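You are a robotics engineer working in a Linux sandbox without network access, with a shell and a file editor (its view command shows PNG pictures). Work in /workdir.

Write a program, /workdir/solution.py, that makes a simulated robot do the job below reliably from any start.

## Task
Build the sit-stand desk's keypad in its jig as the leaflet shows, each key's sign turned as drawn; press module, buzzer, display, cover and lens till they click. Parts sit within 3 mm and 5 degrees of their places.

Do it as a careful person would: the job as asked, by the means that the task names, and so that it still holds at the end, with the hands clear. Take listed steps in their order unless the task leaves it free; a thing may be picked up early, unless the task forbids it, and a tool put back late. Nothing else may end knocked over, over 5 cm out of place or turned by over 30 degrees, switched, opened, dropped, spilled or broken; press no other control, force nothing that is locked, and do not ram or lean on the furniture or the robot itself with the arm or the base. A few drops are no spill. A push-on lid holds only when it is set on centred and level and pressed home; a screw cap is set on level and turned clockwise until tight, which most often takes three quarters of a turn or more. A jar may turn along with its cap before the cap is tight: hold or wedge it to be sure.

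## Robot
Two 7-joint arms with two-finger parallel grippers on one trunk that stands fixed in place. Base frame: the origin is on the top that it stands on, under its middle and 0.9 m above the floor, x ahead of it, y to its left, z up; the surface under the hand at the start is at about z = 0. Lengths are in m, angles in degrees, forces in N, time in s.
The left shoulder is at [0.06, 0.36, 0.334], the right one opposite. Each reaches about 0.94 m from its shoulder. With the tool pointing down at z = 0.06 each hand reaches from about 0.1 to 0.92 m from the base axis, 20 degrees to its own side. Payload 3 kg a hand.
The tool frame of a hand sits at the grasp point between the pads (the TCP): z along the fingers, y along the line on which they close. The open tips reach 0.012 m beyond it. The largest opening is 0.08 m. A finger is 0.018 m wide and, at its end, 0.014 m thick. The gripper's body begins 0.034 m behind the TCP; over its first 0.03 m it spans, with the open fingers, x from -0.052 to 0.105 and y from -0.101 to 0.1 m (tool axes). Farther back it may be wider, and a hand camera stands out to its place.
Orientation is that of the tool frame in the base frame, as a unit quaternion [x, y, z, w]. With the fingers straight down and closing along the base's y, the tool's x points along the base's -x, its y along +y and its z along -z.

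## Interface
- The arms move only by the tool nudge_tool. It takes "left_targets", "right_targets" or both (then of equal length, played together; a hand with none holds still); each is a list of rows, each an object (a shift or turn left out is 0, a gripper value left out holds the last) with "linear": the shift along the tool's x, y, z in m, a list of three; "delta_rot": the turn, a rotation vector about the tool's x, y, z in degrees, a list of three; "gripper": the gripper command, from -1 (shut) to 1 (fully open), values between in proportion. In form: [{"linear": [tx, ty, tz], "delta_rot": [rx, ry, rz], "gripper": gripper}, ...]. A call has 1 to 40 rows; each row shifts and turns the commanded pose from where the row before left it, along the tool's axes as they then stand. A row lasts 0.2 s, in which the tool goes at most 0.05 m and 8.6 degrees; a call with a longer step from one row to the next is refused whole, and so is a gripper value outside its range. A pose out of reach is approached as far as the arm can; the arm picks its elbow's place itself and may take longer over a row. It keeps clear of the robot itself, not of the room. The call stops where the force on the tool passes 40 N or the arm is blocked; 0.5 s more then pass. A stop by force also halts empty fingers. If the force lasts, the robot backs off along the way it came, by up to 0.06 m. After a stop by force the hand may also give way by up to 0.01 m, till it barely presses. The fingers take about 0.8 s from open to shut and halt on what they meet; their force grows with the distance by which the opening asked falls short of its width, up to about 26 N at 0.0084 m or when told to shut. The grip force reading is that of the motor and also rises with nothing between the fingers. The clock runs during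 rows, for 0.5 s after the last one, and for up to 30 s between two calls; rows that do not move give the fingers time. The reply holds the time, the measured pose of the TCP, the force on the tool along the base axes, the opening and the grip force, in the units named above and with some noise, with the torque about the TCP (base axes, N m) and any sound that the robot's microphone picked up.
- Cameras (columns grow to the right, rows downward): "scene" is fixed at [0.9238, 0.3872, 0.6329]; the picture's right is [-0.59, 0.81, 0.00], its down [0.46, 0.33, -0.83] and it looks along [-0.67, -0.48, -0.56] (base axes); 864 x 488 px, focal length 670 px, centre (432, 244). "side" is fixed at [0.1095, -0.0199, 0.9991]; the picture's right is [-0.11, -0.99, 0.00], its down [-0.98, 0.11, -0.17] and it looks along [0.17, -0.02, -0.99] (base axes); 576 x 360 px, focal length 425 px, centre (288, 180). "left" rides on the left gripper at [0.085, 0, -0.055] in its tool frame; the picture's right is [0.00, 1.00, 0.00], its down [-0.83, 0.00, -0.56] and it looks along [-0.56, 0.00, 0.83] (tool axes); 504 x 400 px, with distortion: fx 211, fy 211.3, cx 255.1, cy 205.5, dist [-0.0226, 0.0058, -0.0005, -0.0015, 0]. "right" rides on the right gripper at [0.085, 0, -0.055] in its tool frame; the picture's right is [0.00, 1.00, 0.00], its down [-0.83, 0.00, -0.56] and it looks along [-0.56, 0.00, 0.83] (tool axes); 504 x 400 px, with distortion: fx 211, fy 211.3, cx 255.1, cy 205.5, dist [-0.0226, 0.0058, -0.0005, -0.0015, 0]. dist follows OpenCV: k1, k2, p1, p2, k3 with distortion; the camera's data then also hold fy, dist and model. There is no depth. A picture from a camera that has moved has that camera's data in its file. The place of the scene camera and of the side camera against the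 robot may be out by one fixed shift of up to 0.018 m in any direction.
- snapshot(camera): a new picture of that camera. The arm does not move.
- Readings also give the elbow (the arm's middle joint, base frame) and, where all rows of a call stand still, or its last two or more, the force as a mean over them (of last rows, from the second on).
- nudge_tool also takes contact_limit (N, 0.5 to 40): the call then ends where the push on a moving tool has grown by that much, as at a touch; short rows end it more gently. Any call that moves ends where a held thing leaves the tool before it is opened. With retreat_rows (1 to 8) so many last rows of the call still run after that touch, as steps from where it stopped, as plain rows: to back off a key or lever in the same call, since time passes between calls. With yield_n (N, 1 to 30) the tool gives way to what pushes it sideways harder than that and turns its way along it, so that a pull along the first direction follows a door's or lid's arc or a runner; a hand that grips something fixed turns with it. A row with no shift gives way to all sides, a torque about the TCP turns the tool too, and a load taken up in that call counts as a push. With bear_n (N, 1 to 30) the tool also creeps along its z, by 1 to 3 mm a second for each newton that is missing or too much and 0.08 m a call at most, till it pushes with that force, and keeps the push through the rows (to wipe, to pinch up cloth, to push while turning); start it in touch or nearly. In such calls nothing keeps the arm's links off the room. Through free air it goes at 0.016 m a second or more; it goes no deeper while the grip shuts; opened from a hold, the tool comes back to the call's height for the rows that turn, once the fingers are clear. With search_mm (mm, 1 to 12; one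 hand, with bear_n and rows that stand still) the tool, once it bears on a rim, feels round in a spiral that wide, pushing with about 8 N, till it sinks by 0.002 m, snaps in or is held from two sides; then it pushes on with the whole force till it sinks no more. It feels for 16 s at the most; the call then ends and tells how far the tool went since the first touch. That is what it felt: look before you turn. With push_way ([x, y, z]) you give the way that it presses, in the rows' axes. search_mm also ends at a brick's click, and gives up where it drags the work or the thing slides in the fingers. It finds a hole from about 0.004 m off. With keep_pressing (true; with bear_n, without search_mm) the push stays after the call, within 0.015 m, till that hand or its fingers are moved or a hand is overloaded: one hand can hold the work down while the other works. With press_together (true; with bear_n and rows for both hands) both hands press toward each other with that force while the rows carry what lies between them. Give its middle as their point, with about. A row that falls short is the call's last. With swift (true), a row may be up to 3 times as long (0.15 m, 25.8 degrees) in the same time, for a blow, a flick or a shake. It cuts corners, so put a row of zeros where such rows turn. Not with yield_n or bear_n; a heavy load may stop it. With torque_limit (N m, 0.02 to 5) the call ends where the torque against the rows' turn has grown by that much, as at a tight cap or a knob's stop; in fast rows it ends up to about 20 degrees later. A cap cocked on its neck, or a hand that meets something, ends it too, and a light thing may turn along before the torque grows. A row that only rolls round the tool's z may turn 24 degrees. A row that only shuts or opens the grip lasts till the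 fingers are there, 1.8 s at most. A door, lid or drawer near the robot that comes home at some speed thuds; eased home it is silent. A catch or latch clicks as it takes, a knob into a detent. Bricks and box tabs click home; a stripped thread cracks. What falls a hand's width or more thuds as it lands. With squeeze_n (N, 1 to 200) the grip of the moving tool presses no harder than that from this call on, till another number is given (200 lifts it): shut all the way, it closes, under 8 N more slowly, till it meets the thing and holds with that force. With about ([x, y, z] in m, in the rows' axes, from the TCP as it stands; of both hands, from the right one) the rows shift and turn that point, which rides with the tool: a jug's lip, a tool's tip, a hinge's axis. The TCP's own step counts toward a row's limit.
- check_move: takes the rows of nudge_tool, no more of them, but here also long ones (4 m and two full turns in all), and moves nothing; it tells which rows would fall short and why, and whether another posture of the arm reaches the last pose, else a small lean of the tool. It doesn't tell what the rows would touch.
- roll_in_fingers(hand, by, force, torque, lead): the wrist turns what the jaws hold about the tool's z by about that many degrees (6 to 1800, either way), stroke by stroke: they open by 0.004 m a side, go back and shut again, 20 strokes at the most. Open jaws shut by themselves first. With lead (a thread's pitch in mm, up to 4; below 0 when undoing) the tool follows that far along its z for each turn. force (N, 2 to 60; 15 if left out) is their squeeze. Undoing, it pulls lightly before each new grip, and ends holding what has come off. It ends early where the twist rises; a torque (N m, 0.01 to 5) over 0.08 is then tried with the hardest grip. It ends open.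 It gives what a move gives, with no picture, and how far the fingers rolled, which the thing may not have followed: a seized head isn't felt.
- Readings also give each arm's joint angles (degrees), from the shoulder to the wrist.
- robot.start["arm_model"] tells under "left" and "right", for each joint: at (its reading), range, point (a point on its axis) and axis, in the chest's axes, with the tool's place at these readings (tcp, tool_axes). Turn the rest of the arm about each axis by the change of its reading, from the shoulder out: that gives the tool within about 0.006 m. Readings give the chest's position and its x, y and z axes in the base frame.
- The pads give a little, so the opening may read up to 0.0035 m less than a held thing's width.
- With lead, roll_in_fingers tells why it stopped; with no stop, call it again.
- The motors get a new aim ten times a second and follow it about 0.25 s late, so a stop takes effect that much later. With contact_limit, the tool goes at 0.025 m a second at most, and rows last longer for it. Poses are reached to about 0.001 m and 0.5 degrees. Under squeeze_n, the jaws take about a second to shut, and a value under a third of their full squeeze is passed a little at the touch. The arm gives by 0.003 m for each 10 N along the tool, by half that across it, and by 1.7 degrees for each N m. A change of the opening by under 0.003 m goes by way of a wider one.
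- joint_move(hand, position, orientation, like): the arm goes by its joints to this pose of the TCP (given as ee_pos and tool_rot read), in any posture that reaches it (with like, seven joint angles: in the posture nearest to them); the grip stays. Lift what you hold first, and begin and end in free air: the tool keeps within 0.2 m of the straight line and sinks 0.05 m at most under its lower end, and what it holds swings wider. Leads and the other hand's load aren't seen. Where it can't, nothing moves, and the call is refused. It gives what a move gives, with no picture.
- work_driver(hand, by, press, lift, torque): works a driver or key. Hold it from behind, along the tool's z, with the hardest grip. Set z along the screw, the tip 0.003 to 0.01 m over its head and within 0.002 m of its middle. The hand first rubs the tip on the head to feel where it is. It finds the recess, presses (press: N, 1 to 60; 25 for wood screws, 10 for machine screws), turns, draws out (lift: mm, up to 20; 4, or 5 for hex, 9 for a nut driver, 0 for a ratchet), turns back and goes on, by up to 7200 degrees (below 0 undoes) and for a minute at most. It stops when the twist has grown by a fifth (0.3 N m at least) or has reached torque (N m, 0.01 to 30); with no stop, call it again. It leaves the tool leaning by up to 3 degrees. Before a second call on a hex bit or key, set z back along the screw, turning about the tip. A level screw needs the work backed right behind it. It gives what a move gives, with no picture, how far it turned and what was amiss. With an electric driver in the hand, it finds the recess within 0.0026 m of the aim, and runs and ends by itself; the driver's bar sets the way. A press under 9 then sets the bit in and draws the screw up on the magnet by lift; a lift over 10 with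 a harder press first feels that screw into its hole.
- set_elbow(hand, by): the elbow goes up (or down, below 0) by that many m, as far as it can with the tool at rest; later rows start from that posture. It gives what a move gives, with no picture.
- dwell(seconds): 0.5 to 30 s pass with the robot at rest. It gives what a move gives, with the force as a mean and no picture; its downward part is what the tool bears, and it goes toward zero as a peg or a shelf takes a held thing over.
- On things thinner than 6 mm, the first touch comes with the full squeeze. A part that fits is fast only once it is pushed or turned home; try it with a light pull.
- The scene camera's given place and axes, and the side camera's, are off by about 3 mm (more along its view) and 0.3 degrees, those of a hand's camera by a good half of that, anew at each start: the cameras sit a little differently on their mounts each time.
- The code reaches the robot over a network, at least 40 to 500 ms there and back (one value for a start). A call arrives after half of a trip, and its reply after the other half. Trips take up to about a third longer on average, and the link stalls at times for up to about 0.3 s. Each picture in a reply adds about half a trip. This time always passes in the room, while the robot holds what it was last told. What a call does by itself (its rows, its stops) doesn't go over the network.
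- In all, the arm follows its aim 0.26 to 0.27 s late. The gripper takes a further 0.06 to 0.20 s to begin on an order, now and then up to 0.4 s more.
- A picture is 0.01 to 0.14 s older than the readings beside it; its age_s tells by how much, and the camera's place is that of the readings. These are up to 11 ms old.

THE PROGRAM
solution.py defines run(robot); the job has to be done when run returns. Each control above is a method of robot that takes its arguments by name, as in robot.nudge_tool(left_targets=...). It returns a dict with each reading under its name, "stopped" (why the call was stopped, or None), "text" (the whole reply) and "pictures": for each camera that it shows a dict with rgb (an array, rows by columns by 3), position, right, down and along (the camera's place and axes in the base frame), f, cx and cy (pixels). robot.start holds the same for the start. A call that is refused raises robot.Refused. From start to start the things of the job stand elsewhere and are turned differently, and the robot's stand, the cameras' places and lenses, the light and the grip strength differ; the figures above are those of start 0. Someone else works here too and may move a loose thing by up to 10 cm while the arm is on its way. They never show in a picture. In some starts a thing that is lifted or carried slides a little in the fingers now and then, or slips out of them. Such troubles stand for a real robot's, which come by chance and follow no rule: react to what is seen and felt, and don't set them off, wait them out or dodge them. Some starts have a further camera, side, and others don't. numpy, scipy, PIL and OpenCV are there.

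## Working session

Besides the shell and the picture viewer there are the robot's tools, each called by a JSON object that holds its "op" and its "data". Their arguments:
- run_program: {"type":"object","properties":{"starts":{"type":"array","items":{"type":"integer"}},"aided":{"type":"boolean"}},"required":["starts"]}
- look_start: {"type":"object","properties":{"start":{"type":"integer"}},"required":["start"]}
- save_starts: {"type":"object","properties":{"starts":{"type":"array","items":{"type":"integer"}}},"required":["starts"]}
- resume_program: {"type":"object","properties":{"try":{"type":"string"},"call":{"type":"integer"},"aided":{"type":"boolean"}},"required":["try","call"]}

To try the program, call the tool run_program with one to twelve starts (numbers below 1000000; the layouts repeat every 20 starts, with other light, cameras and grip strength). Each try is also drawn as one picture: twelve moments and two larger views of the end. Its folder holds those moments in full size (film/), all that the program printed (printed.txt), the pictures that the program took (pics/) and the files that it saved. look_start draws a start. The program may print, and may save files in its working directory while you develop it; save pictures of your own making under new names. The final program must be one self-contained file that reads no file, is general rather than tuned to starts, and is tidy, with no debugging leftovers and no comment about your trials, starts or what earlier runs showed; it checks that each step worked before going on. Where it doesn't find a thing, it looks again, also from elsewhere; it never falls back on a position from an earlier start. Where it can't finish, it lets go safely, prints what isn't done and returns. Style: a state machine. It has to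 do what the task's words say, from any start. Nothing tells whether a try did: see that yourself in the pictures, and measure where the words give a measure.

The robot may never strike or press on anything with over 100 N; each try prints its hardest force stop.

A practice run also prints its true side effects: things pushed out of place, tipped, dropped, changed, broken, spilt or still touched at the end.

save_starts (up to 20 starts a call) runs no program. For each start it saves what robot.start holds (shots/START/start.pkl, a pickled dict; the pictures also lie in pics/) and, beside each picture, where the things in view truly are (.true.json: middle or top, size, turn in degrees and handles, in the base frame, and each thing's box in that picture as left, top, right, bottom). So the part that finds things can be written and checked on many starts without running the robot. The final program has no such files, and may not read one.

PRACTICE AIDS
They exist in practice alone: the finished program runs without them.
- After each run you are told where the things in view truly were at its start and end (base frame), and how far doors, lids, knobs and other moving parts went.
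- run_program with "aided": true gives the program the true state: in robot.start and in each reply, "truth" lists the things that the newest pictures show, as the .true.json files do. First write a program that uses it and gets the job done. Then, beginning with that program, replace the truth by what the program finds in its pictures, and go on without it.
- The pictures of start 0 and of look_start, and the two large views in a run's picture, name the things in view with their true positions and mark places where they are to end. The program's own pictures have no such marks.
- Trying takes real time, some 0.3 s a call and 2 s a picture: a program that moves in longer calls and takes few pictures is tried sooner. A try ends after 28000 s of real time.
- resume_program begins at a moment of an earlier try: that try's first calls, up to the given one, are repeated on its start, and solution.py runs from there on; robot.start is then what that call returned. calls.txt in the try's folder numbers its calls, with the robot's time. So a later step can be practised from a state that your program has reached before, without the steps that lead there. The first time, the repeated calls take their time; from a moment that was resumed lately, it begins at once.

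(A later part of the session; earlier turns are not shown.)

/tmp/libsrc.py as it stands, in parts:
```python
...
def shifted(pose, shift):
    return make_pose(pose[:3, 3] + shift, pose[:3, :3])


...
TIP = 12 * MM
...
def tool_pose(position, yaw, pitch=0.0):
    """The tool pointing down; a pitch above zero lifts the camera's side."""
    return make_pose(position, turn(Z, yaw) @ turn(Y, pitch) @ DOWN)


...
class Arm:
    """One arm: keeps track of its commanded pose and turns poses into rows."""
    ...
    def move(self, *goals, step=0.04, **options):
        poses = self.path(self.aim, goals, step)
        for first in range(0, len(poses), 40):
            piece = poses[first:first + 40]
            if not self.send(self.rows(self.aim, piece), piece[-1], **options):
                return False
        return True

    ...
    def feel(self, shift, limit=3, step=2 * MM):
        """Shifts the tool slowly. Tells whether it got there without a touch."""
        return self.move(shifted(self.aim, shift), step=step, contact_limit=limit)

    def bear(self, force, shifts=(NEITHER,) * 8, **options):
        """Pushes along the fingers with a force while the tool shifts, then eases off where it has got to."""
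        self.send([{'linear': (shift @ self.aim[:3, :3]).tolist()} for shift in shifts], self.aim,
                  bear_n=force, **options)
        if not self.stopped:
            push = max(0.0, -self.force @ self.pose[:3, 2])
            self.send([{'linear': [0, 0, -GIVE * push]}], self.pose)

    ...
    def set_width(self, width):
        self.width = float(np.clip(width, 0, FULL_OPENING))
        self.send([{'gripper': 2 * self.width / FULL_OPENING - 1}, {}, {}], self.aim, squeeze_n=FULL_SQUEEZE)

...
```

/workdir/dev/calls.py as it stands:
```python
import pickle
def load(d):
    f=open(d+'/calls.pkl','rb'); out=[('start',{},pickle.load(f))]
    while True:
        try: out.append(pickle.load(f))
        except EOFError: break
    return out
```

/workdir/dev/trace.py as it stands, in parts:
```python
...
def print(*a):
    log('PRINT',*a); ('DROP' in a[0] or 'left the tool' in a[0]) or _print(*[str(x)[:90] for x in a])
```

```bash
cd /workdir; cat dev/mk.sh dev/mki.sh dev/build.sh dev/lg.sh dev/cl.py; ls dev; cat dev/trace.py 2>/dev/null | head -120
```

```text
#!/bin/bash
cd /workdir; dev/build.sh src/[a-z]_*.py dev/trace.py dev/recorder.py
#!/bin/bash
# usage: mki.sh "{step: expected drops}" steps
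cd /workdir; printf "\n_CHANCE = $1\n_LAST = $2\n" > /tmp/chance.py; dev/build.sh src/[a-z]_*.py /tmp/chance.py dev/inject.py dev/trace.py dev/recorder.py
#!/bin/bash
# usage: build.sh [files after the library...]
cd /workdir; cat "$@" > solution.py; python3 -m py_compile solution.py && wc -l solution.py
#!/bin/bash
# usage: lg.sh run start from to
sed -n $3,$4p /workdir/runs/$1_start$2/log.txt | grep -v 'check\]' | grep -v -E "^   (feel|settle|guide|inhand)|^CHOOSE" | sed -E 's/ cpu=[0-9]+//; s/([0-9])\.[0-9][0-9] /\1 /g; s/ \(the readings.*//' | cut -c1-${5:-170}
# prints calls: python3 dev/cl.py 018:26 213 218
exec(open('/workdir/dev/st.py').read())
c=load(rundir(sys.argv[1]))
for i in range(int(sys.argv[2]),int(sys.argv[3])+1):
    n,kw,r=c[i]; side='left' if 'left_targets' in kw or kw.get('hand')=='left' else 'right'
    if n=='snapshot': print(i,'snap',kw['camera']); continue
    rows=kw.get(side+'_targets',[]); o={k:v for k,v in kw.items() if 'targets' not in k}
    if n=='check_move': print(i,'check',len(rows),r['text'][:150]); continue
    print(i,n[:5],side[0],len(rows),o or '','g%.2f'%rows[0]['gripper'] if rows and 'gripper' in rows[0] else '','t%.1f'%r['clock'],pp(tool_of(r,side)@make_pose(rotation=DOWN)),'F',r[side+'_force'],'M',r[side+'_moment'],'o%.1f'%(r[side+'_opening']*1e3),r[side+'_finger_force'],[round(x) for x in r[side+'_joint angles']],(r.get('stopped') or '')[:50],r.get('heard') or '')
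P1.pkl
P2.pkl
__pycache__
build.sh
cal4.pkl
calls.py
cams.py
cl.py
common.py
data.py
e1.py
e2.py
e3.py
e4.py
e5.py
e6.py
ed.py
explib.py
fit0.py
fitko.py
fitko2.py
geo.py
ih.py
inject.py
j1.py
k1.py
lg.sh
lib.py
look.py
m1.py
m2.py
m3.py
m4.py
m5.py
m6.py
mk.sh
mki.sh
mont.py
norm.py
p1.py
p2.py
p3.py
pic.py
pins.py
q1.py
q2.py
q3.py
q4.py
q5.py
r1.py
r2.py
r3.py
recorder.py
rel.py
replay.py
ring.py
s1.py
s2.py
s3.py
s4.py
s5.py
snd.py
srch.py
st.py
summ.py
surv.py
sv.py
t1.py
t10.py
t11.py
t2.py
t3.py
t4.py
t5.py
t6.py
t7.py
t8.py
t9.py
tr.py
trace.py
x19.py
x21.py
x22.py
x_keep.py
x_lens.py
x_map.py
x_map2.py
x_park.py
x_pull.py
x_stop.py
zz.py


# ================= development only: logs the states
def pp(P): return ' '.join('%.2f'%v for v in np.r_[P[:3,3]*1e3,turn_of(P[:3,:3]@turn(Z,-yaw_of(P)))[:2],yaw_of(P)])
def _wrap(cls,name,after=None,before=None):
    f=getattr(cls,name)
    def g(*a,**k):
        b=before(*a,**k) if before else None
        r=f(*a,**k)
        if after: after(r,b,*a,**k)
        return r
    setattr(cls,name,g)
def _state_before(name):
    def f(job):
        globals()['JOB']=job
        log(f'{name} #{REC._n} t={REC.clock} cpu={_time.process_time():.0f} {job.arm.side} {job.step.kind.name if job.step else ""}')
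        if name in('CHOOSE_GRASP','NEXT_STEP'):
            _pickle.dump((REC._n,name,[(t.kind.name,t.pose,t.score) for t in job.bench.loose],{STEPS.index(s):t.pose for s,t in job.bench.built.items()},job.bench.jig,[vars(b) for b in (job.bench.mat,job.bench.leaflet,*job.bench.risers)],[(a.mount.error,np.median(a.mount.offsets,axis=0),a.mount.white,a.mount.contrast) for a in job.arms]),_STATES); _STATES.flush()
    return f
_STATES=open('states.pkl','wb')
for _s in State:
    if _s is not State.END: _wrap(Job,_s.name.lower(),before=_state_before(_s.name))
_wrap(Job,'choose_grasp',after=lambda r,b,j: r in(State.PICK,State.INSPECT) and log('   plan',j.plan.arm.side,j.plan.thing.kind.name,'direct' if j.plan.seat is not None else 'shift','cost %.1f'%j.plan.cost,'open %.0f'%(j.plan.opening*1e3),'grasp',pp(j.plan.grasp@make_pose(rotation=DOWN))))
_wrap(Job,'calibrate',after=lambda r,b,j: log('   jig',pp(r),j.arm.mount.error*[1e3,1e3,1e3,1,1,1,1e2]))
_wrap(Bench,'add',after=lambda r,b,s,t: log('   found',t.kind.name,pp(t.pose),'%.2f'%t.score))
_wrap(Bench,'measure',before=lambda s,t,v:t.pose,after=lambda r,b,s,t,v: log('   measure',t.kind.name,pp(t.pose),'%.2f'%t.score,'moved %.1f'%(np.linalg.norm(t.pose[:3,3]-b[:3,3])*1e3),len(v)))
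_wrap(Bench,'drop_vanished',before=lambda s,v:list(s.loose),after=lambda r,b,s,v:[log('   vanished',t.kind.name,pp(t.pose)) for t in b if t not in s.loose])
_wrap(Bench,'measure_placed',after=lambda r,b,s,st,v: log('   placed',st.kind.name,pp(inverse(s.place_of(st))@r.pose),'%.2f'%r.score,len(v)))
_wrap(Bench,'line_up',after=lambda r,b,s,g,v,bl:[log('   guide',g.name,pp(inverse(s.jig)@t.pose)) for t in s.built.values() if t.kind is g])
def _z(j):
    if j.held and j.plan.seat is not None and _STATE_NOW()=='insert': return pp(inverse(j.bench.place_of(j.step))@j.arm.pose@j.grip@inverse(j.plan.seat)@j.step.pose)
    return pp(j.arm.pose@make_pose(rotation=DOWN))
def _STATE_NOW():
    import sys
    f=sys._getframe()
    while f:
        if f.f_code.co_name=='insert': return 'insert'
        f=f.f_back
for _n in('feel','bear'):
    _wrap(Arm,_n,after=lambda r,b,a,*x,_n=_n,**k: log('  ',_n,r,x[0] if _n=='bear' else '',k or '',_z(JOB),a.force))
_wrap(Arm,'settle',after=lambda r,b,a,g,**k: log('   settle',np.round((a.pose[:3,3]-g[:3,3])*1e3,1),'%.1f'%gap_between(a.pose,g)[1]))
_wrap(Arm,'grip',after=lambda r,b,a,w: log('   closed %.1f'%(a.opening*1e3)))
_wrap(Job,'unwind',before=lambda j:(pp(j.arm.pose@make_pose(rotation=DOWN)),np.round(j.arm.joints)),after=lambda r,b,j: log('   unwound',j.arm.side,*b,'->',pp(j.arm.pose@make_pose(rotation=DOWN)),np.round(j.arm.joints)))
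_fit=fit_shape
def fit_shape(shape,start,views,freedom,*a,**k):
    r=_fit(shape,start,views,freedom,*a,**k)
    if freedom[1]==0.2: _G.append((r,views[0]))
    return r
_G=[]
def _grip(r,b,j,v):
    if _G:
        for f in (_G[0][0],max((g[0] for g in _G[1:]),key=lambda f:f.score)):
            c=j.held.kind.shape.centre; e=v.tool@j.grip
            log('   inhand',np.round(v.tool[:3,:3].T@(apply(f.pose,c)-apply(e,c))*1e3,1),np.round(v.tool[:3,:3].T@turn_of(f.pose[:3,:3]@e[:3,:3].T),1),'%.2f'%f.score,f.count)
    _G.clear()
_wrap(Job,'measure_held',after=_grip)
_print=print
def print(*a):
    log('PRINT',*a); ('DROP' in a[0] or 'left the tool' in a[0]) or _print(*[str(x)[:90] for x in a])
```

```bash
cd /workdir; n=$(grep -n "^NEXT_STEP" runs/042_start125/log.txt | tail -2 | head -1 | cut -d: -f1); sed -n "$n,\$p" runs/042_start125/log.txt | grep -v 'check\]' | sed -E 's/ cpu=[0-9]+//' | cut -c1-170 | head -90
```

```text
NEXT_STEP #1478 t=1907.1 left cover
CHOOSE_GRASP #1478 t=1907.1 left lens
   plan left lens direct cost 0.8 open 41 grasp 340.40 -212.00 30.65 0.00 0.00 -90.07
INSPECT #1480 t=1907.1 left lens
   measure lens 340.26 -211.86 17.17 -1.22 0.44 89.75 0.78 moved 0.4 2
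CHOOSE_GRASP #1488 t=1915.4 left lens
   plan left lens direct cost -0.8 open 41 grasp 340.36 -211.57 30.96 -1.22 0.44 -90.25
PICK #1489 t=1915.4 left lens
   feel True  {'limit': 4, 'step': 0.004} 340.80 -210.30 37.50 -1.05 0.41 -90.40 [0.0, -0.1, 0.1]
   settle [-0.2, -0.2, -0.6] 0.2
   feel True  {'limit': 4} 340.30 -211.40 30.50 -1.05 0.41 -90.40 [0.2, 0.2, 0.3]
   closed 25.7
   feel True  {'limit': 8, 'step': 0.004} 341.10 -212.40 41.30 -1.21 0.89 -90.32 [-0.3, -0.2, -0.8]
CARRY #1497 t=1927.8 left lens
   INJECT 12 12 [('display lens', [0.277, 0.098, 0.034], -89.0, 0)]
PRINT lens: DROP
RECOVER #1500 t=1932.8 left lens
CHOOSE_GRASP #1503 t=1936.8 left lens
SEARCH #1503 t=1936.8 left lens
   found lens 277.08 97.37 30.17 0.00 -0.00 91.18 0.72
CHOOSE_GRASP #1512 t=1944.0 left lens
   plan left lens shift cost 0.9 open 41 grasp 277.08 97.37 44.07 0.00 -0.00 -88.82
INSPECT #1513 t=1944.0 left lens
   measure lens 276.53 97.99 31.41 -0.84 0.46 91.47 0.68 moved 1.5 2
CHOOSE_GRASP #1521 t=1957.0 left lens
   plan left lens shift cost -1.2 open 41 grasp 276.63 98.05 43.81 -0.01 0.48 -88.53
PICK #1522 t=1957.0 left lens
   feel True  {'limit': 4, 'step': 0.004} 277.70 99.00 51.80 -0.09 0.40 -88.30 [0.0, -0.2, 0.2]
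   settle [0.4, -0.4, -0.4] 0.4
   feel True  {'limit': 4} 275.80 98.20 43.00 -0.17 0.48 -88.87 [0.4, 0.4, 0.6]
   settle [-0.1, 0.4, 0.2] 0.2
   closed 25.7
   feel True  {'limit': 8, 'step': 0.004} 276.20 99.50 55.50 -0.09 0.40 -88.38 [-0.6, 0.3, 0.5]
LAY_DOWN #1531 t=1970.8 left lens
   feel True   355.20 41.60 26.10 -0.08 -0.08 -90.16 [0.2, 0.6, -0.3]
   feel False  {'step': 0.001} 354.80 41.40 21.60 -0.08 -0.08 -90.00 [-0.1, -0.2, 0.5]
CHOOSE_GRASP #1538 t=1980.2 left lens
   plan left lens direct cost -1.3 open 41 grasp 354.80 41.19 22.91 -0.83 -0.08 -90.00
INSPECT #1540 t=1980.2 left lens
   measure lens 355.06 41.11 9.03 -0.83 -0.09 90.42 0.81 moved 0.3 2
CHOOSE_GRASP #1547 t=1985.7 left lens
   plan left lens direct cost -1.3 open 41 grasp 355.04 41.31 22.83 -0.83 -0.09 -89.58
PICK #1548 t=1985.7 left lens
   feel True  {'limit': 4, 'step': 0.004} 355.70 41.00 29.80 -1.13 -0.33 -89.60 [0.0, 0.3, 0.3]
   settle [0.3, -0.6, -0.0] 0.3
   feel True  {'limit': 4} 354.60 40.50 22.90 -0.57 -0.24 -89.60 [0.3, 0.4, 0.6]
   settle [0.5, -0.5, -0.9] 0.3
   settle [0.6, 0.3, 0.2] 0.4
   closed 25.7
   feel True  {'limit': 8, 'step': 0.004} 355.00 41.50 35.30 -1.13 0.16 -89.60 [0.1, 0.4, -0.6]
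CARRY #1559 t=2001.2 left lens
   inhand [-0.4, 0.1, -0.5] [-0.0, -0.5, 0.0] 0.76 52
   inhand [0.7, -0.1, -4.5] [-0.0, -6.8, 0.0] 0.71 48
   guide cover -0.37 -0.09 0.81 0.00 0.00 -0.09
INSERT #1562 t=2003.5 left lens
   settle [-0.1, -0.8, -0.3] 0.2
   feel False   -0.14 -0.74 1.52 0.16 -0.02 0.01 [0.8, 0.2, 2.7]
CHECK #1569 t=2012.1 left lens
   guide cover -0.41 0.22 0.84 -0.00 0.00 -0.11
   placed lens 0.22 -0.58 0.70 0.34 -1.09 0.20 0.77 2
PRESS #1574 t=2015.2 left lens
   [1578 nudge] heard: snap, pop
   feel False   261.50 118.00 46.30 0.16 0.16 -90.16 [0.3, -0.5, 1.9]
CHECK #1580 t=2025.2 left lens
   guide cover -0.47 0.20 0.85 -0.00 -0.00 -0.09
   placed lens 0.48 -0.62 0.83 0.52 -1.11 0.81 0.71 2
PRESS #1585 t=2028.2 left lens
   feel False   261.10 118.60 46.30 0.00 0.16 -90.08 [-0.4, -0.7, 2.6]
   bear None 6  261.70 118.90 46.40 0.00 0.16 -90.08 [0.0, 0.0, 1.5]
   bear None 10  261.70 119.30 46.40 0.00 0.16 -90.08 [0.2, -0.9, 1.4]
   bear None 15  262.90 119.70 47.30 -0.00 0.16 -90.00 [0.3, 0.6, -0.3]
   bear None 22  263.30 121.10 47.30 -0.24 -0.08 -90.16 [-0.2, 0.3, 0.2]
CHECK #1599 t=2051.2 left lens
   guide cover -1.36 0.93 0.87 -0.00 -0.00 -0.00
   placed lens 0.50 -0.68 0.78 -1.02 -0.92 0.37 0.73 2
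PRESS #1604 t=2054.6 left lens
   feel False   260.90 118.40 46.30 0.24 0.08 -90.16 [-0.3, 0.4, 1.8]
   bear None 6  261.90 118.30 46.40 0.24 0.08 -90.16 [0.0, 0.5, 0.3]
   bear None 10  261.90 118.20 47.20 0.24 0.08 -90.16 [-0.3, -0.3, 0.6]
   bear None 15  261.70 119.30 47.20 0.24 0.08 -90.16 [-0.5, -0.3, -0.7]
   bear None 22  261.40 119.00 46.10 0.24 0.08 -90.16 [0.2, 0.8, 1.4]
CHECK #1618 t=2077.8 left lens
   guide cover -0.41 1.72 0.88 -0.00 -0.00 -0.11
   placed lens 0.36 -0.65 0.66 -1.02 -0.72 0.31 0.71 2
PRINT lens: it is not home
RECOVER #1623 t=2081.0 left lens
CHOOSE_GRASP #1624 t=2082.5 left lens
   plan left lens direct cost 2.0 open 41 grasp 261.94 118.36 43.66 -0.72 1.02 -89.72
INSPECT #1626 t=2082.5 left lens
   measure lens 261.58 118.18 28.41 -0.72 1.02 -89.80 0.65 moved 0.2 2
```

```bash
cd /workdir; grep -n "^NEXT_STEP" runs/042_start125/log.txt | head -4; a=$(grep -n "^NEXT_STEP" runs/042_start125/log.txt | sed -n 2p | cut -d: -f1); b=$(grep -n "^NEXT_STEP" runs/042_start125/log.txt | sed -n 3p | cut -d: -f1);  dev/lg.sh 042 125 $a $b 150 | head -120
```

```text
21:NEXT_STEP #126 t=143.4 cpu=52 right 
81:NEXT_STEP #224 t=302.9 cpu=75 right circuit board
269:NEXT_STEP #691 t=978.3 cpu=296 right radio module
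296:NEXT_STEP #731 t=1026.7 cpu=297 right buzzer
NEXT_STEP #224 t=302.9 right circuit board
   plan left radio module shift cost 0.7 open 26 grasp 497 195 15 -1 -2 -28.46
INSPECT #227 t=340.4 left radio module
   measure radio module 487 201 0 -0 -0 59 0 moved 0.2 2
   plan left radio module shift cost -1.3 open 26 grasp 497 196 16 -0 -0 -27.72
PICK #236 t=350.0 left radio module
   closed 16.5
LAY_DOWN #245 t=392.4 left radio module
   plan left radio module direct cost 1.2 open 32 grasp 428 19 24 0 -0 -120.00
INSPECT #256 t=403.0 left radio module
   measure radio module 429 20 8 0 -0 -32 0 moved 1.3 2
   plan right radio module direct cost 1.2 open 26 grasp 429 20 24 0 -0 147.64
INSPECT #267 t=416.3 right radio module
   measure radio module 429 20 8 0 -0 -33 0 moved 0.3 2
   plan right radio module direct cost -1.2 open 26 grasp 429 20 24 0 -0 146.63
PICK #276 t=427.2 right radio module
   closed 10.7
CARRY #285 t=441.0 right radio module
   INJECT 5 10 [('radio module', [0.36, 0.054, 0.019], -86.0, 90)]
PRINT radio module: DROP
RECOVER #288 t=444.5 right radio module
SEARCH #291 t=448.3 right radio module
   found radio module 364 54 20 20 -86 -146 0.58
   plan right radio module shift cost 7.3 open 31 grasp 360 53 33 0 0 13.71
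INSPECT #301 t=455.2 right radio module
   measure radio module 364 53 20 12 -94 -148 0 moved 0.8 2
   plan right radio module shift cost 7.3 open 32 grasp 360 52 33 0 0 5.55
PICK #310 t=472.7 right radio module
   [317 nudge] stopped in row 2 (right hand): the held thing left the tool; the commanded pose is now the measured one
   closed 0.0
PRINT radio module: the fingers did not close on it
RECOVER #317 t=487.0 right radio module
SEARCH #318 t=488.3 right radio module
   found radio module 359 55 28 67 22 -77 0.51
   plan right radio module shift cost 1.5 open 26 grasp 361 51 38 7 8 106.00
INSPECT #328 t=495.5 right radio module
   measure radio module 365 43 31 -98 -35 111 0 moved 13.7 2
   plan right radio module shift cost 4.8 open 26 grasp 363 48 38 -46 -14 109.84
INSPECT #337 t=512.7 right radio module
   measure radio module 368 46 32 -101 -34 106 0 moved 4.8 2
   plan right radio module shift cost 3.9 open 26 grasp 366 51 39 -45 -18 108.28
PICK #345 t=520.1 right radio module
   closed 0.2
PRINT radio module: the fingers did not close on it
RECOVER #351 t=531.2 right radio module
SEARCH #352 t=532.3 right radio module
   found radio module 343 118 31 -44 149 105 0.49
   plan right radio module shift cost 15.2 open 32 grasp 345 118 36 -8 24 -162.01
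INSPECT #362 t=538.8 right radio module
   measure radio module 343 118 31 -44 149 105 0 moved 0.0 2
SEARCH #370 t=556.8 right radio module
SEARCH #379 t=565.9 right radio module
SEARCH #458 t=633.4 left radio module
   found radio module 365 56 19 10 -88 125 0.61
   plan right radio module shift cost 5.3 open 19 grasp 360 59 35 11 1 96.71
INSPECT #533 t=703.6 right radio module
   measure radio module 357 54 20 -13 89 64 0 moved 8.5 2
   plan right radio module shift cost 19.4 open 28 grasp 361 55 33 0 0 80.70
INSPECT #542 t=742.2 right radio module
   measure radio module 357 54 18 -14 88 57 0 moved 1.4 2
   plan right radio module shift cost 5.3 open 18 grasp 363 48 35 -11 -1 98.88
INSPECT #551 t=752.2 right radio module
   measure radio module 365 56 19 15 -88 142 0 moved 8.3 2
   plan right radio module shift cost 4.1 open 19 grasp 362 45 34 0 0 100.05
PICK #560 t=786.7 right radio module
   closed 9.0
LAY_DOWN #569 t=825.1 right radio module
SEARCH #576 t=834.4 right radio module
   found radio module 355 -125 14 -42 79 117 0.75
   plan right radio module shift cost 3.4 open 32 grasp 360 -123 25 -8 15 -152.12
INSPECT #586 t=841.6 right radio module
   measure radio module 363 -121 14 45 -77 120 0 moved 8.6 2
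   plan left radio module shift cost 2.8 open 32 grasp 356 -124 24 24 -42 -149.80
INSPECT #601 t=867.1 left radio module
   measure radio module 362 -121 14 43 -78 119 0 moved 0.5 2
   plan left radio module shift cost 0.3 open 32 grasp 355 -125 25 23 -42 -150.97
PICK #611 t=880.4 left radio module
   closed 17.0
LAY_DOWN #620 t=894.5 left radio module
SEARCH #629 t=908.1 left radio module
   [633 set_e] left hand out of reach, approached as far as the arm can: row 1
   unwound left 406 19 53 0 -25 -0 [-82.0, -34.0, 142.0, 146.0, 32.0, -6.0, 34.0] -> 380 149 300 0 0 0 [15.0, -28.0, 17.0, 151.0, 10.0, 57.0, 26.0]
   found radio module 431 19 9 -0 0 90 0.69
   plan right radio module direct cost 1.1 open 26 grasp 431 19 24 -0 0 90.58
INSPECT #647 t=932.4 right radio module
   measure radio module 431 19 8 0 0 89 0 moved 0.6 2
   plan right radio module direct cost -1.3 open 26 grasp 431 19 24 0 0 89.65
PICK #656 t=943.0 right radio module
   closed 10.7
CARRY #665 t=956.2 right radio module
INSERT #668 t=958.8 right radio module
   [673 nudge] heard: snap
CHECK #675 t=967.9 right radio module
   placed radio module 0 -0 0 -0 -0 0 0 2
NEXT_STEP #691 t=978.3 right radio module
```

```bash
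cd /workdir; cat dev/st.py; echo ------; cat dev/x_lens.py; echo ------; cat dev/recorder.py; grep -n "^15[78][0-9]\b" runs/042_start125/calls.txt | cut -c1-150; head -3 runs/042_start125/calls.txt | cut -c1-200; ls runs/042_start125
```

```text
# bench from a run's states.pkl
exec(open('/workdir/dev/lib.py').read())
from calls import load
ALL={s.kind.name:s.kind for s in STEPS}
def states(d):
    f=open(d+'/states.pkl','rb'); out=[]
    while True:
        try: out.append(pickle.load(f))
        except EOFError: return out
def rundir(a): return _g.glob('/workdir/runs/'+a.replace(':','_start'))[0]
class Rb: start=pickle.load(open('/workdir/shots/0/start.pkl','rb'))
def bench_at(d,n):
    s=[s for s in states(d) if s[0]<=n][-1]; b=Bench()
    b.loose=[Thing(ALL[k],p,sc) for k,p,sc in s[2]]
    b.built={STEPS[i]:Thing(STEPS[i].kind,p) for i,p in s[3].items()}; b.jig=s[4]
    b.mat,b.leaflet,*b.risers=[Block(v['pose'],v['half'],v['round']) for v in s[5]]
    if b.risers:
        s0=states(d)[0]; b.stands={ALL[k]:p for k,p,sc in s0[2] if ALL[k] in RISERS}
    arms=[Arm(Rb,'right',[]),Arm(Rb,'left',[])]
    for a,(e,o,w,*k) in zip(arms,s[6]): a.mount.contrast=(k or [48.0])[0]; a.pose=a.aim=a.rest; a.mount.error=e; a.mount.offsets=[o]*99; a.mount.white=w
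    return b,arms
def view_at(c,i,arms):
    n,kw,r=c[i]; side=kw['camera']; j=max(k for k in range(i) if side+'_ee_pos' in c[k][2] and c[k][0]!='check_move')
    return View(r['pictures'][side],tool_of(c[j][2],side),c[j][2][side+'_opening'],arms[side=='left'].mount)
def why(b,pts,but=None):
    names={id(TABLE):'table',id(b.mat):'mat'}
    for i,bl in enumerate(b.obstacles(but)):
        d=bl.distance(pts)
        if d.min()<0.0004: print('    hits',names.get(id(bl),i),np.round(bl.pose[:3,3]*1e3),np.round(bl.half*1e3),'by %.1f'%(d.min()*1e3),'at',np.round(pts[d.argmin()]*1e3))
------


import pickle
def run(robot):
    base = pickle.load(open('/workdir/shots/0/start.pkl','rb')) if False else None
    st = dict(robot.start)
    st['arm_model'] = {'left': {'point': [[0.06,0.36,0.0]]}, 'right': {'point': [[0.06,-0.36,0.0]]}}
    class R:
        start = st; Refused = robot.Refused
        def __getattr__(s, n):
            def call(**kw):
                r = getattr(robot, n)(**kw)
                if n == 'nudge_tool':
                    print('  ', {k:v for k,v in kw.items() if 'targets' not in k}, np.round(np.array(r['left_ee_pos'])*1e3,1), r['left_force'], r.get('left_mean force'), round(r['left_opening']*1e3,1), r.get('heard') or '', (r.get('stopped') or '')[:30])
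                return r
            return call
    arm = Arm(R(), 'left')
    grip = tool_pose((0.2618,0.1182,0.0432), -91)
    top = tool_pose((0.2618,0.1178,0.057), -91)
    def pull(n=8):
        print('PULL')
        arm.move(shifted(grip, 0.035*Z), step=0.01)
        arm.set_width(0.036)
        arm.move(shifted(grip, 0.006*Z), step=0.01); arm.settle(shifted(grip, 0.006*Z), gains=(0.7,))
        arm.feel(-0.006*Z)
        arm.grip()
        for i in range(n):
            arm.move(shifted(arm.aim, 0.0006*Z), step=0.01)
        arm.feel(-0.008*Z, limit=1.5)
        arm.set_width(0.036)
        arm.move(shifted(grip, 0.035*Z), step=0.01)
    def press(forces):
        print('PRESS')
        arm.set_width(0.0)
        arm.move(top, step=0.01); arm.settle(top, gains=(0.7,))
        arm.feel(-0.014*Z)
        for f in forces:
            arm.bear(f)
        arm.move(shifted(grip, 0.035*Z), step=0.01)
    pull()
    press([4,6,8,10,12,15,18,22])
    press([])
    press([])
    pull()
------


# ================= development only
import pickle as _pickle, traceback as _tb, time as _time
_LOG = open('log.txt', 'w', buffering=1) if not globals().get('_OFFLINE') else None
def log(*a):
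    _print(*[np.round(x, 4).tolist() if isinstance(x, np.ndarray) else (round(float(x), 4) if isinstance(x, float) else x) for x in a], file=_LOG)
class _Rec:
    def __init__(s, robot):
        s._r = robot; s.start = robot.start; s.Refused = robot.Refused; s._n = 0; s.clock = 0
        s._f = open('calls.pkl', 'wb'); _pickle.dump(robot.start, s._f)
    def __getattr__(s, name):
        def call(**kw):
            r = getattr(s._r, name)(**kw); s._n += 1
            _pickle.dump((name, kw, r), s._f); s._f.flush()
            lines = [l for l in r['text'].split('\n') if not l.startswith(('left_', 'right_', 'chest', 'clock', 'taken', 'head pan', 'left joints', 'right joints'))]
            lines = [l for l in lines if 'changed by as much' not in l and not l.startswith('stops so far')]
            if lines and name != 'snapshot' and not (name == 'check_move' and 'short' not in r['text']):
                log(f'   [{s._n} {name[:5]}]', ' | '.join(lines)[:(130 if name == 'check_move' else 260)])
            s.last = r; s.clock = r.get('clock', s.clock)
            if r.get('truth'): s.truth = r['truth']
            return r
        return call
_run = run
def run(robot):
    rec = _Rec(robot); t0 = _time.time(); c0 = _time.process_time()
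    globals()['REC'] = rec
    try:
        _run(rec)
    except Exception:
        log(_tb.format_exc()); _print(_tb.format_exc()[-600:])
    log('real s', round(_time.time() - t0), 'cpu s', round(_time.process_time() - c0), 'calls', rec._n)
1570:1570 2012.3 s snapshot
1571:1571 2012.6 s check_move
1572:1572 2012.8 s check_move
1573:1573 2015.2 s nudge_tool
1574:1574 2015.4 s snapshot
1575:1575 2017.3 s nudge_tool
1576:1576 2017.6 s check_move
1577:1577 2019.9 s nudge_tool
1578:1578 2022.2 s nudge_tool
1579:1579 2023.4 s nudge_tool
1580:1580 2025.2 s nudge_tool
1581:1581 2025.3 s snapshot
1582:1582 2025.6 s check_move
1583:1583 2025.8 s check_move
1584:1584 2028.2 s nudge_tool
1585:1585 2028.4 s snapshot
1586:1586 2030.3 s nudge_tool
1587:1587 2030.5 s check_move
1588:1588 2032.9 s nudge_tool
1589:1589 2034.9 s nudge_tool
1 6.3 s nudge_tool
2 10.2 s nudge_tool
3 10.4 s check_move
calls.pkl
calls.txt
film
film.png
log.txt
pics
printed.txt
solution.py
states.pkl
```

```bash
cd /workdir; cat src/g_plan.py
```

```text
# ---------------------------------------------------------------- planning grasps and routes

HOVER = 35 * MM                 # how far from a grasp the hand stops to look
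CORRIDOR = (1, 0.6, 0.4, 0.25, 0.12)        # shares of that way, at which it is checked for room
CARRY_HEIGHT = 46 * MM          # of the lowest point of hand and load
LEAST_HEIGHT = 34 * MM          # the same, where the arm has no room to rise
PITCHES = np.arange(-26, 51, 2)
LEANS = (0, -26, -18, -10, 10, 20, 30, 38, 44, 49)
DEPTHS = (6, 8.5, 10, 11.2, 12.2, 13)       # mm from a thing's middle back to the TCP
SLIPS = (0, -15, 15, -30, 30, -45, 45)      # mm by which the pads may sit off a long thing's middle
WIDEST = 0.066
PAD = 9 * MM                    # half the width of a finger


@dataclass(eq=False)
class Plan:
    arm: Arm
    thing: Thing
    grasp: np.ndarray
    cost: float
    risk: float = 0                     # the share of the cost that comes of a poor hold or a strained arm
    spares: tuple = (14, 7)             # mm by which the fingers may open wider than the thing
    opening: float = 0                  # of the fingers as they come down
    seat: np.ndarray = None             # the thing's pose on the keypad; None if it is only to be laid down better
    seating: np.ndarray = None          # the tool's pose as it puts the thing in
    handle: float = 0                   # the width of the handle by which the thing is taken, if any

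    @property
    def tools(self):
        return [self.grasp] if self.seat is None else [self.seating, self.grasp]


def upright_grasp(kind, yaw, slip=0):
    """The tool's pose in the frame of a part that it holds from above, some mm off its middle."""
    return tool_pose((0, 0, kind.tips * MM + TIP), yaw) @ make_pose(slip * MM * X)


def grip_of(thing, tool):
    """The thing's pose in the tool frame once the pads have squared it."""
    grip = inverse(tool) @ thing.pose
    axes = grip[:3, :3].T
    if thing.kind.body.round and abs(axes[2, 1]) < 0.7:
        axis = Y - axes[2] * axes[2, 1]
    else:
        axis = max([*axes, *-axes], key=lambda axis: axis[1])
    rotation, centre = turn(swing(axis, Y)), apply(grip, thing.kind.shape.centre)
    return make_pose(centre * [1, 0, 1] - rotation @ centre, rotation) @ grip


def width_in(kind, grip):
    """How wide a thing is between the pads."""
    points = apply(grip, kind.shape.skin)
    between = (np.abs(points[:, 0]) < PAD) & (points[:, 2] < TIP)
    return 2 * np.abs(points[between, 1]).max(initial=0)


def bite_in(kind, grip):
    """How far inside their rims both pads touch a thing."""
    x, y, z = apply(grip, kind.sides).T
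    inside = np.minimum(PAD - np.abs(x), TIP - z)
    return min(inside[y > y.max() - 0.1 * MM].max(), inside[y < y.min() + 0.1 * MM].max())


def best_pitch(grip):
    """The pitch at which the hand lays a held thing down most nearly upright, and the tilt that remains."""
    ups = np.sin(np.radians(PITCHES)) * grip[0, 2] - np.cos(np.radians(PITCHES)) * grip[2, 2]
    tilts = np.degrees(np.arccos(np.clip(ups, -1, 1)))
    best = (tilts + 0.2 * np.abs(PITCHES)).argmin()
    return PITCHES[best], tilts[best]


def inward(pose):
    """The pose moved to the open middle of the work place."""
    return make_pose((0.37, np.clip(pose[1, 3], -0.2, 0.2), pose[2, 3]), pose[:3, :3])


def closing_lines(thing):
    """The directions along which the fingers can close on a thing, each with a cost."""
    axes = thing.pose[:3, :3].T
    if not thing.kind.body.round:
        exact = [axis for axis, size in zip(axes, thing.kind.shape.size) if size < WIDEST]
    elif abs(axes[2, 2]) > 0.8:
        exact = [turn(axes[2], angle) @ axes[0] for angle in range(0, 180, 15)]
    else:
        exact = [unit(np.cross(Z, axes[2])), axes[2]]
    lines = []
    for line in exact:
        level = unit(line * [1, 1, 0])
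        if abs(line[2]) < 0.55:
            lines.append((line, 0.0))
        if abs(line[2]) < 0.55 and thing.kind is not BOARD:     # which is so thin that it would fold up
            lines += [(level, 1.0)] * int(abs(line[2]) > 0.1)
            if not thing.kind.body.round or abs(axes[2, 2]) <= 0.8:
                lines += [(turn(Z, skew) @ level, 4.0) for skew in (-18, 18)]
    return lines


def holds_on(thing):
    """Plain tool poses in which the pads close on a thing, each with a cost."""
    kind = thing.kind
    point = apply(thing.pose, kind.body.pose[:3, 3])
    floor = apply(thing.pose, kind.shape.skin)[:, 2].min() - RISER * (kind in RISERS)
    for (line, cost), sign, pitch in itertools.product(closing_lines(thing), (1, -1), LEANS if kind.small else (0,)):
        across = sign * line
        along = turn(across, pitch) @ unit(across * across[2] - Z)
        front = np.cross(across, along)
        middle = make_pose(point + 0.8 * PAD * front * front[2], np.c_[front, across, along])
        for slip, depth in itertools.product((0,) if kind.small else SLIPS, DEPTHS):
            grasp = middle @ make_pose(np.array([slip, 0, -depth]) * MM)
            if grasp[2, 3] + TIP * along[2] - PAD * abs(front[2]) > floor - 2 * MM:
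                yield grasp, cost + abs(pitch) / 60 + depth / 50 + abs(slip) / 30


def rate_hold(kind, grip):
    """The cost of the tilt with which a held thing comes down, and the risk of too small a bite."""
    laying, tilt = best_pitch(grip)
    bite = bite_in(kind, grip) / MM
    return max(0, tilt - 15) / 5 + abs(laying) / 60, max(0, 3.5 + kind.body.round - bite) + 8 * max(0, 1.7 - bite)


class Planner:
    """Finds grasps, places and routes that touch nothing."""

    def __init__(self, bench, arms):
        self.bench, self.arms = bench, arms

    def fits(self, tool, opening, obstacles, held=None, grip=None, margin=0.4 * MM):
        return is_clear(apply(tool, hand_points(opening, held, grip)), obstacles, margin)

    def opening_for(self, plan, obstacles):
        """How far to open the fingers for a plan's grasp; None if there is no room for it."""
        thing, grasp = plan.thing, plan.grasp
        width = plan.handle or width_in(thing.kind, inverse(grasp) @ thing.pose)
        own = [] if plan.handle else thing.blocks()
        for opening in width + np.array(plan.spares) * MM:
            if (opening <= FULL_OPENING and self.fits(grasp, opening, obstacles + own)
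                    and all(self.fits(backed_off(grasp, share * HOVER), opening, obstacles) for share in CORRIDOR)):
                closed = plan.handle or width_in(thing.kind, grip_of(thing, grasp))
                if all(self.fits(grasp, less, obstacles) for less in np.linspace(closed, width, 3)):
                    return opening
        return None

    def detour(self, arm, grasp):
        """The cost of getting to a grasp from where the arm is."""
        distance, angle = gap_between(arm.pose, backed_off(grasp, HOVER))
        if distance < 0.012 and angle < 12:
            return -1.5 + angle / 20
        return 0.5 * distance + angle / 500 + 0.4 * arm.resting

    def has_room(self, step, tool, width):
        """Whether the hand can let a part go at its place."""
        lifted = shifted(tool, Z * MM * max(0, step.floor + 1 - step.kind.tips))
        return 0 < width < WIDEST and self.fits(lifted, width + 6 * MM, self.bench.obstacles())

    def seatings(self, step):
        """The tool poses in which the hand has room to put a part in, by their yaw and slip on the part."""
        kind, place = step.kind, self.bench.place_of(step)
        if self.bench.is_buried(step):
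            return {}
        grasps = {(yaw, slip): upright_grasp(kind, yaw, slip)
                  for yaw in range(0, 360, 90 if kind.period else 30) for slip in ((0, -3, 3) if kind.small else SLIPS)}
        return {key: place @ grasp for key, grasp in grasps.items()
                if self.has_room(step, place @ grasp, width_in(kind, inverse(grasp)))}

    def plans(self, step, things):
        """Series of plans that bring a step on, from the plainest to the riskiest."""
        seatings = self.seatings(step)
        direct = self.direct_plans(step, things, seatings)
        yield self.with_room(direct)
        if not seatings:
            place = Thing(step.kind, self.bench.place_of(step))
            things = [thing for thing in self.bench.loose if thing.distance_to(place) < 0.03]
        plain, tight = cache(self.shifting_plans), cache(self.tight_plans)

        def within(risk, make_plans, things, *more):
            return [plan for thing in things for plan in make_plans(thing, *more) if plan.risk < risk]

        for risk in (4, 12):
            if step.kind.small or not seatings or risk > 4 or any(tilt_of(thing.pose) > 5 for thing in things):
                yield self.with_room(within(risk, plain, things))
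                yield self.with_room(within(risk, tight, things))
            others = self.in_the_way(direct + within(risk, plain, things) + within(risk, tight, things, True))
            yield self.with_room(within(risk, plain, others))
            yield self.with_room(within(risk, tight, others))

    def with_room(self, plans):
        """Those of the plans for whose grasp there is room, the best first."""
        obstacles, things_on = cache(self.bench.obstacles), cache(self.bench.things_on)
        for plan in sorted(plans, key=lambda plan: plan.cost):
            plan.opening = not things_on(plan.thing) and self.opening_for(plan, obstacles(plan.thing))
            if plan.opening:
                yield plan

    def in_the_way(self, plans):
        """The fewest and smallest loose things that have to go before there is room for one of the plans."""
        fixed, things_on = self.bench.fixtures(), cache(self.bench.things_on)
        hopeful = (plan for plan in sorted(plans, key=lambda plan: plan.cost) if self.opening_for(plan, fixed))
        crowds = [[other for other in self.bench.loose if other is not plan.thing
                   and (other in things_on(plan.thing) or not self.opening_for(plan, other.blocks(MM)))]
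                  for plan in itertools.islice(hopeful, 30)]
        return min(filter(None, crowds), default=[],
                   key=lambda crowd: sum(other.kind.shape.size[0] + len(things_on(other)) for other in crowd))

    def direct_plans(self, step, things, seatings):
        """Plans in which the hand takes a part and puts it straight in.

        Where room is short, the hand grips a little higher or off the middle, or sets down aside of a long part.
        """
        kind, plans = step.kind, []
        offsets = [np.array([0, aside, -lift]) for aside in ((0,) if kind.small else (0, -7, 7, -11, 11))
                   for lift in (0, 0.8, 1.6)]
        for arm in self.arms:
            efforts = {key: arm.effort(tool) + 0.5 * (key[0] % 180 != 0) for key, tool in seatings.items()}
            easiest = sorted((key for key in efforts if efforts[key] < 10), key=efforts.get)
            for thing, yaw, slip in itertools.product([thing for thing in things if tilt_of(thing.pose) < 35],
                                                      range(0, 360, 90 if kind.period else 15),
                                                      {slip for _, slip in easiest}):
                grasp = thing.pose @ upright_grasp(kind, yaw, slip)
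                strain = arm.strain(grasp, kind.shape.size[1] + 10 * MM)
                cost = strain + self.detour(arm, grasp) + abs(slip) / (2.5 if kind.small else 15)
                keys = [key for key in easiest if key[1] == slip and (key[0] - yaw) % (kind.period or 1) == 0]
                plans += [Plan(arm, thing, grasp @ make_pose(offset * MM),
                               cost + efforts[key] + np.abs(offset) @ [0, 0.2, 1],
                               seat=step.pose @ flat_pose(NEITHER, key[0] - yaw), seating=seatings[key])
                          for key in keys[:4] if strain < 4 for offset in offsets]
        return plans

    def handle_plans(self, thing):
        """Plans in which the fingers come down on a long part's face, and take it by a handle there."""
        plans = []
        for (at, yaw, tips, width), more, arm in itertools.product(HANDLES.get(thing.kind, ()), (0, 180), self.arms):
            grasp = thing.pose @ tool_pose((at * MM, 0, tips * MM + TIP), yaw + more)
            strain = arm.strain(grasp, (width + 11) * MM)
            cost = strain + self.detour(arm, grasp) + abs(at) / 30 + abs(wrap(yaw, 90)) / 60
            plans.append(Plan(arm, thing, grasp, cost, strain, (11, 7), handle=width * MM))
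        return plans if tilt_of(thing.pose) < 50 else []

    def shifting_plans(self, thing):
        """Plans in which the hand takes a thing any way it can, to lay it down free and more upright."""
        plans = self.handle_plans(thing)
        for grasp, cost in holds_on(thing):
            tilt, risk = rate_hold(thing.kind, grip_of(thing, grasp))
            for arm in self.arms:
                strain = risk + arm.strain(grasp, thing.kind.shape.size[1] + 14 * MM)
                plans.append(Plan(arm, thing, grasp, cost + tilt + strain + self.detour(arm, grasp), strain))
        return plans

    def tight_plans(self, thing, alone=False):
        """Shifting plans for a small thing in a tight spot, or for that spot without the other loose things.

        From each side, the grasp with the most room is sought. The pads may hold the thing by their rim, and the
        hand may be set aside of it, so that one finger sweeps it to the middle as the fingers close.
        """
        kind, centre = thing.kind, thing.centre
        obstacles = [block for block in (self.bench.fixtures() if alone else self.bench.obstacles(but=thing))
                     if block.distance(centre[None])[0] < 0.18]

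        def plans_at(values):
            yaw, pitch, slip, aside, depth, spare = values
            aside -= np.clip(aside, -15, 15)        # so that the search also finds the plain, centred grasp
            grasp = tool_pose(centre, yaw, pitch) @ make_pose(np.array([slip, aside, -depth]) * MM)
            grip, loose = grip_of(thing, grasp), inverse(grasp) @ thing.pose
            opening, closed = width_in(kind, loose) + spare * MM, width_in(kind, grip)
            points = np.r_[hand_points(opening), finger_skin(round(closed / MM))]
            room = min(clearance(apply(grasp, points), obstacles, 1.5 * MM), FULL_OPENING + 1.5 * MM - opening) / MM
            cost, risk = rate_hold(kind, grip)
            risk += (abs(aside) / 30 + (aside != 0) * (0.5 + risk) + max(0, 8 - spare) / 3
                     + 1.5 - room + 20 * max(0, 0.6 - room) + (gap_between(grip, loose)[1] / 15) ** 2
                     + max(self.arms[0].crowding(grasp, width) for width in (opening, closed)))
            efforts = [min(arm.effort(grasp), 30) for arm in self.arms]
            return [Plan(arm, thing, grasp, cost / 3 + risk + effort, risk + effort, (spare,))
                    for arm, effort in zip(self.arms, efforts)]

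        plans = []
        for yaw in range(0, 360, 60) if kind.small else ():
            ranges = [(yaw, yaw + 60), (-32, 58), (-14, 10), (-48, 48), (4, 15), (3, 10)]
            best = differential_evolution(lambda values: min(plan.cost for plan in plans_at(values)), ranges,
                                          maxiter=40, popsize=7, tol=0, seed=0, polish=False)
            plans += plans_at(best.x)
        for plan in plans:
            plan.cost += self.detour(plan.arm, plan.grasp)
        return plans

    def layings(self, arm, held, grip, opening):
        """Tool poses that lay a held thing down on a free spot of the mat, the best first."""
        bench, shape = self.bench, held.kind.shape
        spots = np.array([[x, y, MAT_TOP + 4 * MM] for x in np.arange(0.22, 0.47, 0.015)
                          for y in np.arange(-0.36, 0.37, 0.02)])
        room = np.min([block.distance(spots) for block in bench.solids() + bench.risers + [bench.leaflet]]
                      + [-bench.mat.distance(spots - Z) + 0.01], axis=0)
        worth = np.minimum(room, 0.06) - 0.1 * np.abs(spots[:, :2] - (0.36, 0.05 * arm.sign)).sum(1)
        spots = [spots[i] for i in np.argsort(-worth) if room[i] > shape.size[1] / 2 + 0.012]
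        things = [block for block in bench.obstacles() if block is not TABLE and block is not bench.mat]
        points = hand_points(opening + 0.01, held, grip)
        if held.kind in bench.stands and not held.kind.small:
            tools = [bench.stands[held.kind] @ flat_pose(NEITHER, yaw) @ inverse(grip) for yaw in (0, 180)]
            yield from sorted((tool for tool in tools if is_clear(apply(tool, points) + 5 * MM * Z, things, 3 * MM)),
                              key=arm.effort)
        for pitch in best_pitch(grip)[0] * np.array([1, 0.8, 0.5]):
            turned = [tool_pose(NEITHER, yaw, pitch) for yaw in range(0, 360, 30 if held.kind.small else 90)]
            turned = [shifted(tool, -np.r_[apply(tool @ grip, shape.centre)[:2], apply(tool, points)[:, 2].min()])
                      for tool in turned]
            for spot in spots:
                tools = [shifted(tool, spot - 4 * MM * Z) for tool in turned]
                tools = [tool for tool in tools if arm.effort(tool) < 2.5
                         and bench.mat.distance(apply(tool @ grip, shape.skin) - Z).max() < -3 * MM
                         and is_clear(apply(tool, points), things, 3 * MM)]
                yield from sorted(tools, key=arm.effort)[:2]

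    def is_free_way(self, arm, start, goals, points, margin=4 * MM):
        obstacles = self.bench.obstacles()
        return all(is_clear(apply(pose, points), obstacles, margin) for pose in arm.path(start, goals, 0.025, 12)[:-1])

    def routes(self, arm, goal, opening, held=None, grip=None):
        """Lists of poses by which the hand gets to a goal, the lowest and shortest first."""
        points = hand_points(opening, held, grip)

        def raised(pose, height):
            return shifted(pose, Z * max(0, height - apply(pose, points)[:, 2].min()))

        for height in CARRY_HEIGHT + np.array([0, 0.03, 0.09]) + 0.02 * (held is not None and not held.kind.small):
            first, last = raised(arm.aim, height), raised(goal, height)
            ways = [[first, *by_way, last]
                    for by_way in ([], [inward(first)], [inward(last)], [inward(first), inward(last)])]
            if not all(np.array_equal(arm.roomy(pose), pose) for pose in (first, last)):
                ways.insert(0, [raised(arm.aim, LEAST_HEIGHT), arm.roomy(first), arm.roomy(last),
                                raised(goal, LEAST_HEIGHT)])
            for way in ways:
                if self.is_free_way(arm, way[0], way[1:], points):
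                    yield [*way, goal]
```

```bash
cd /workdir; cat > dev/x_cover.py <<'EOF'


def run(robot):
    st = dict(robot.start)
    st['arm_model'] = {'left': {'point': [[0.06,0.36,0.0]]}, 'right': {'point': [[0.06,-0.36,0.0]]}}
    class R:
        start = st; Refused = robot.Refused
        def __getattr__(s, n):
            def call(**kw):
                r = getattr(robot, n)(**kw)
                if n == 'nudge_tool':
                    print('  ', {k:v for k,v in kw.items() if 'targets' not in k}, np.round(np.array(r['left_ee_pos'])*1e3,1), r['left_force'], round(r['left_opening']*1e3,1), r.get('heard') or '', (r.get('stopped') or '')[:20])
                return r
            return call
    sounds = []
    arm = Arm(R(), 'left', sounds); sounds.clear()
    arm.set_width(0.032)
    for dy in (0, -0.088, 0.035):
        top = tool_pose((0.2508, 0.05 + dy, 0.0305 + TIP), -90)
        arm.move(shifted(top, 0.035*Z), step=0.02); arm.move(shifted(top, 0.01*Z), step=0.01)
        arm.feel(-0.014*Z)
        for f in (6, 10, 15, 22):
            if not sounds: arm.bear(f)
        arm.move(shifted(top, 0.035*Z), step=0.02)
        if sounds: break
    print(sounds)
EOF
dev/build.sh src/[a-f]_*.py dev/x_cover.py; grep -n "^TIP" src/*.py; grep -m2 "jig" runs/042_start125/log.txt | cut -c1-60
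```

```text
1408 solution.py
src/c_vision.py:7:TIP = 12 * MM
   jig 250.21 50.01 16.05 0.04 -0.11 -90.06 [0.1134, -1.0582
   jig 250.11 50.21 15.65 0.03 -0.14 -89.79 [0.271, 1.659, 2
```

{"op": "resume_program", "data": {"try": "042_start125", "call": 1579, "aided": true}}

```text
start 125: the program ran to its end; ended at 2031 s after 5 calls; force stops 0; side effects: none; picture: runs/043_start125/film.png
truly, at the start (base frame, m): circuit board middle [0.43, 0.185, 0.019], turned -90.0 degrees; key dome middle [0.204, 0.194, 0.013], turned 24.0 degrees; key dome middle [0.389, 0.358, 0.013], turned 143.0 degrees; key dome middle [0.334, 0.373, 0.008], turned 176.0 degrees; key dome middle [0.487, 0.233, 0.005], turned -4.0 degrees; key frame middle [0.342, 0.106, 0.013], turned -72.0 degrees; arrow keycap middle [0.344, -0.034, 0.016], turned -127.0 degrees; arrow keycap middle [0.276, -0.185, 0.016], turned 10.0 degrees; sit keycap middle [0.222, -0.268, 0.014], turned 72.0 degrees; stand keycap middle [0.305, -0.308, 0.008], turned -161.0 degrees; radio module middle [0.488, 0.201, 0.005], turned 59.0 degrees; buzzer middle [0.34, 0.24, 0.013], turned 48.0 degrees; height display middle [0.4, 0.315, 0.013], turned -175.0 degrees; keypad cover middle [0.44, -0.148, 0.015], turned -100.0 degrees; display lens middle [0.34, -0.212, 0.019], turned -90.0 degrees; spray bottle trigger middle [0.703, 0.368, 0.225], turned to -0.0 degrees (shut 0.0, open 20.0)
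truly, at the end (base frame, m): circuit board middle [0.251, 0.05, 0.017], turned -90.0 degrees; key dome middle [0.251, 0.073, 0.021], turned -51.0 degrees; key dome middle [0.252, 0.004, 0.021], turned -160.0 degrees; key dome middle [0.251, -0.03, 0.021], turned -34.0 degrees; key dome middle [0.251, 0.038, 0.021], turned -96.0 degrees; key frame middle [0.251, 0.022, 0.021], turned -90.0 degrees; arrow keycap middle [0.251, 0.073, 0.03], turned -90.0 degrees; arrow keycap middle [0.251, 0.039, 0.03], turned 90.0 degrees; sit keycap middle [0.251, 0.005, 0.03], turned -90.0 degrees; stand keycap middle [0.251, -0.029, 0.03], turned -90.0 degrees; radio module middle [0.237, 0.139, 0.021], turned 91.0 degrees; buzzer middle [0.237, 0.107, 0.021], turned 94.0 degrees; height display middle [0.261, 0.118, 0.021], turned -90.0 degrees; keypad cover middle [0.25, 0.05, 0.023], turned -90.0 degrees; display lens middle [0.26, 0.118, 0.031], turned -90.0 degrees; keypad shell middle [0.25, 0.05, 0.017], turned -90.0 degrees
truly, parts that move: spray bottle trigger turns from 0 (shut) to 20 (open) degrees: -0 at the start, -0 to -0 on the way, -0 at the end
   {'squeeze_n': 200} [261.2 118.2  80.6] [-0.4, 0.1, -0.9] 31.9  
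   {} [252.6  51.   76.9] [0.1, 0.2, -0.5] 31.9  
   {} [252.8  49.7  52.8] [0.7, -0.2, 0.1] 31.9  
   {'contact_limit': 3} [252.   49.4  42.8] [0.7, -0.2, 1.9] 31.9 snap stopped in row 7 (le
   {} [249.6  49.8  78.2] [0.0, -0.2, -0.4] 31.9  
['snap']
```

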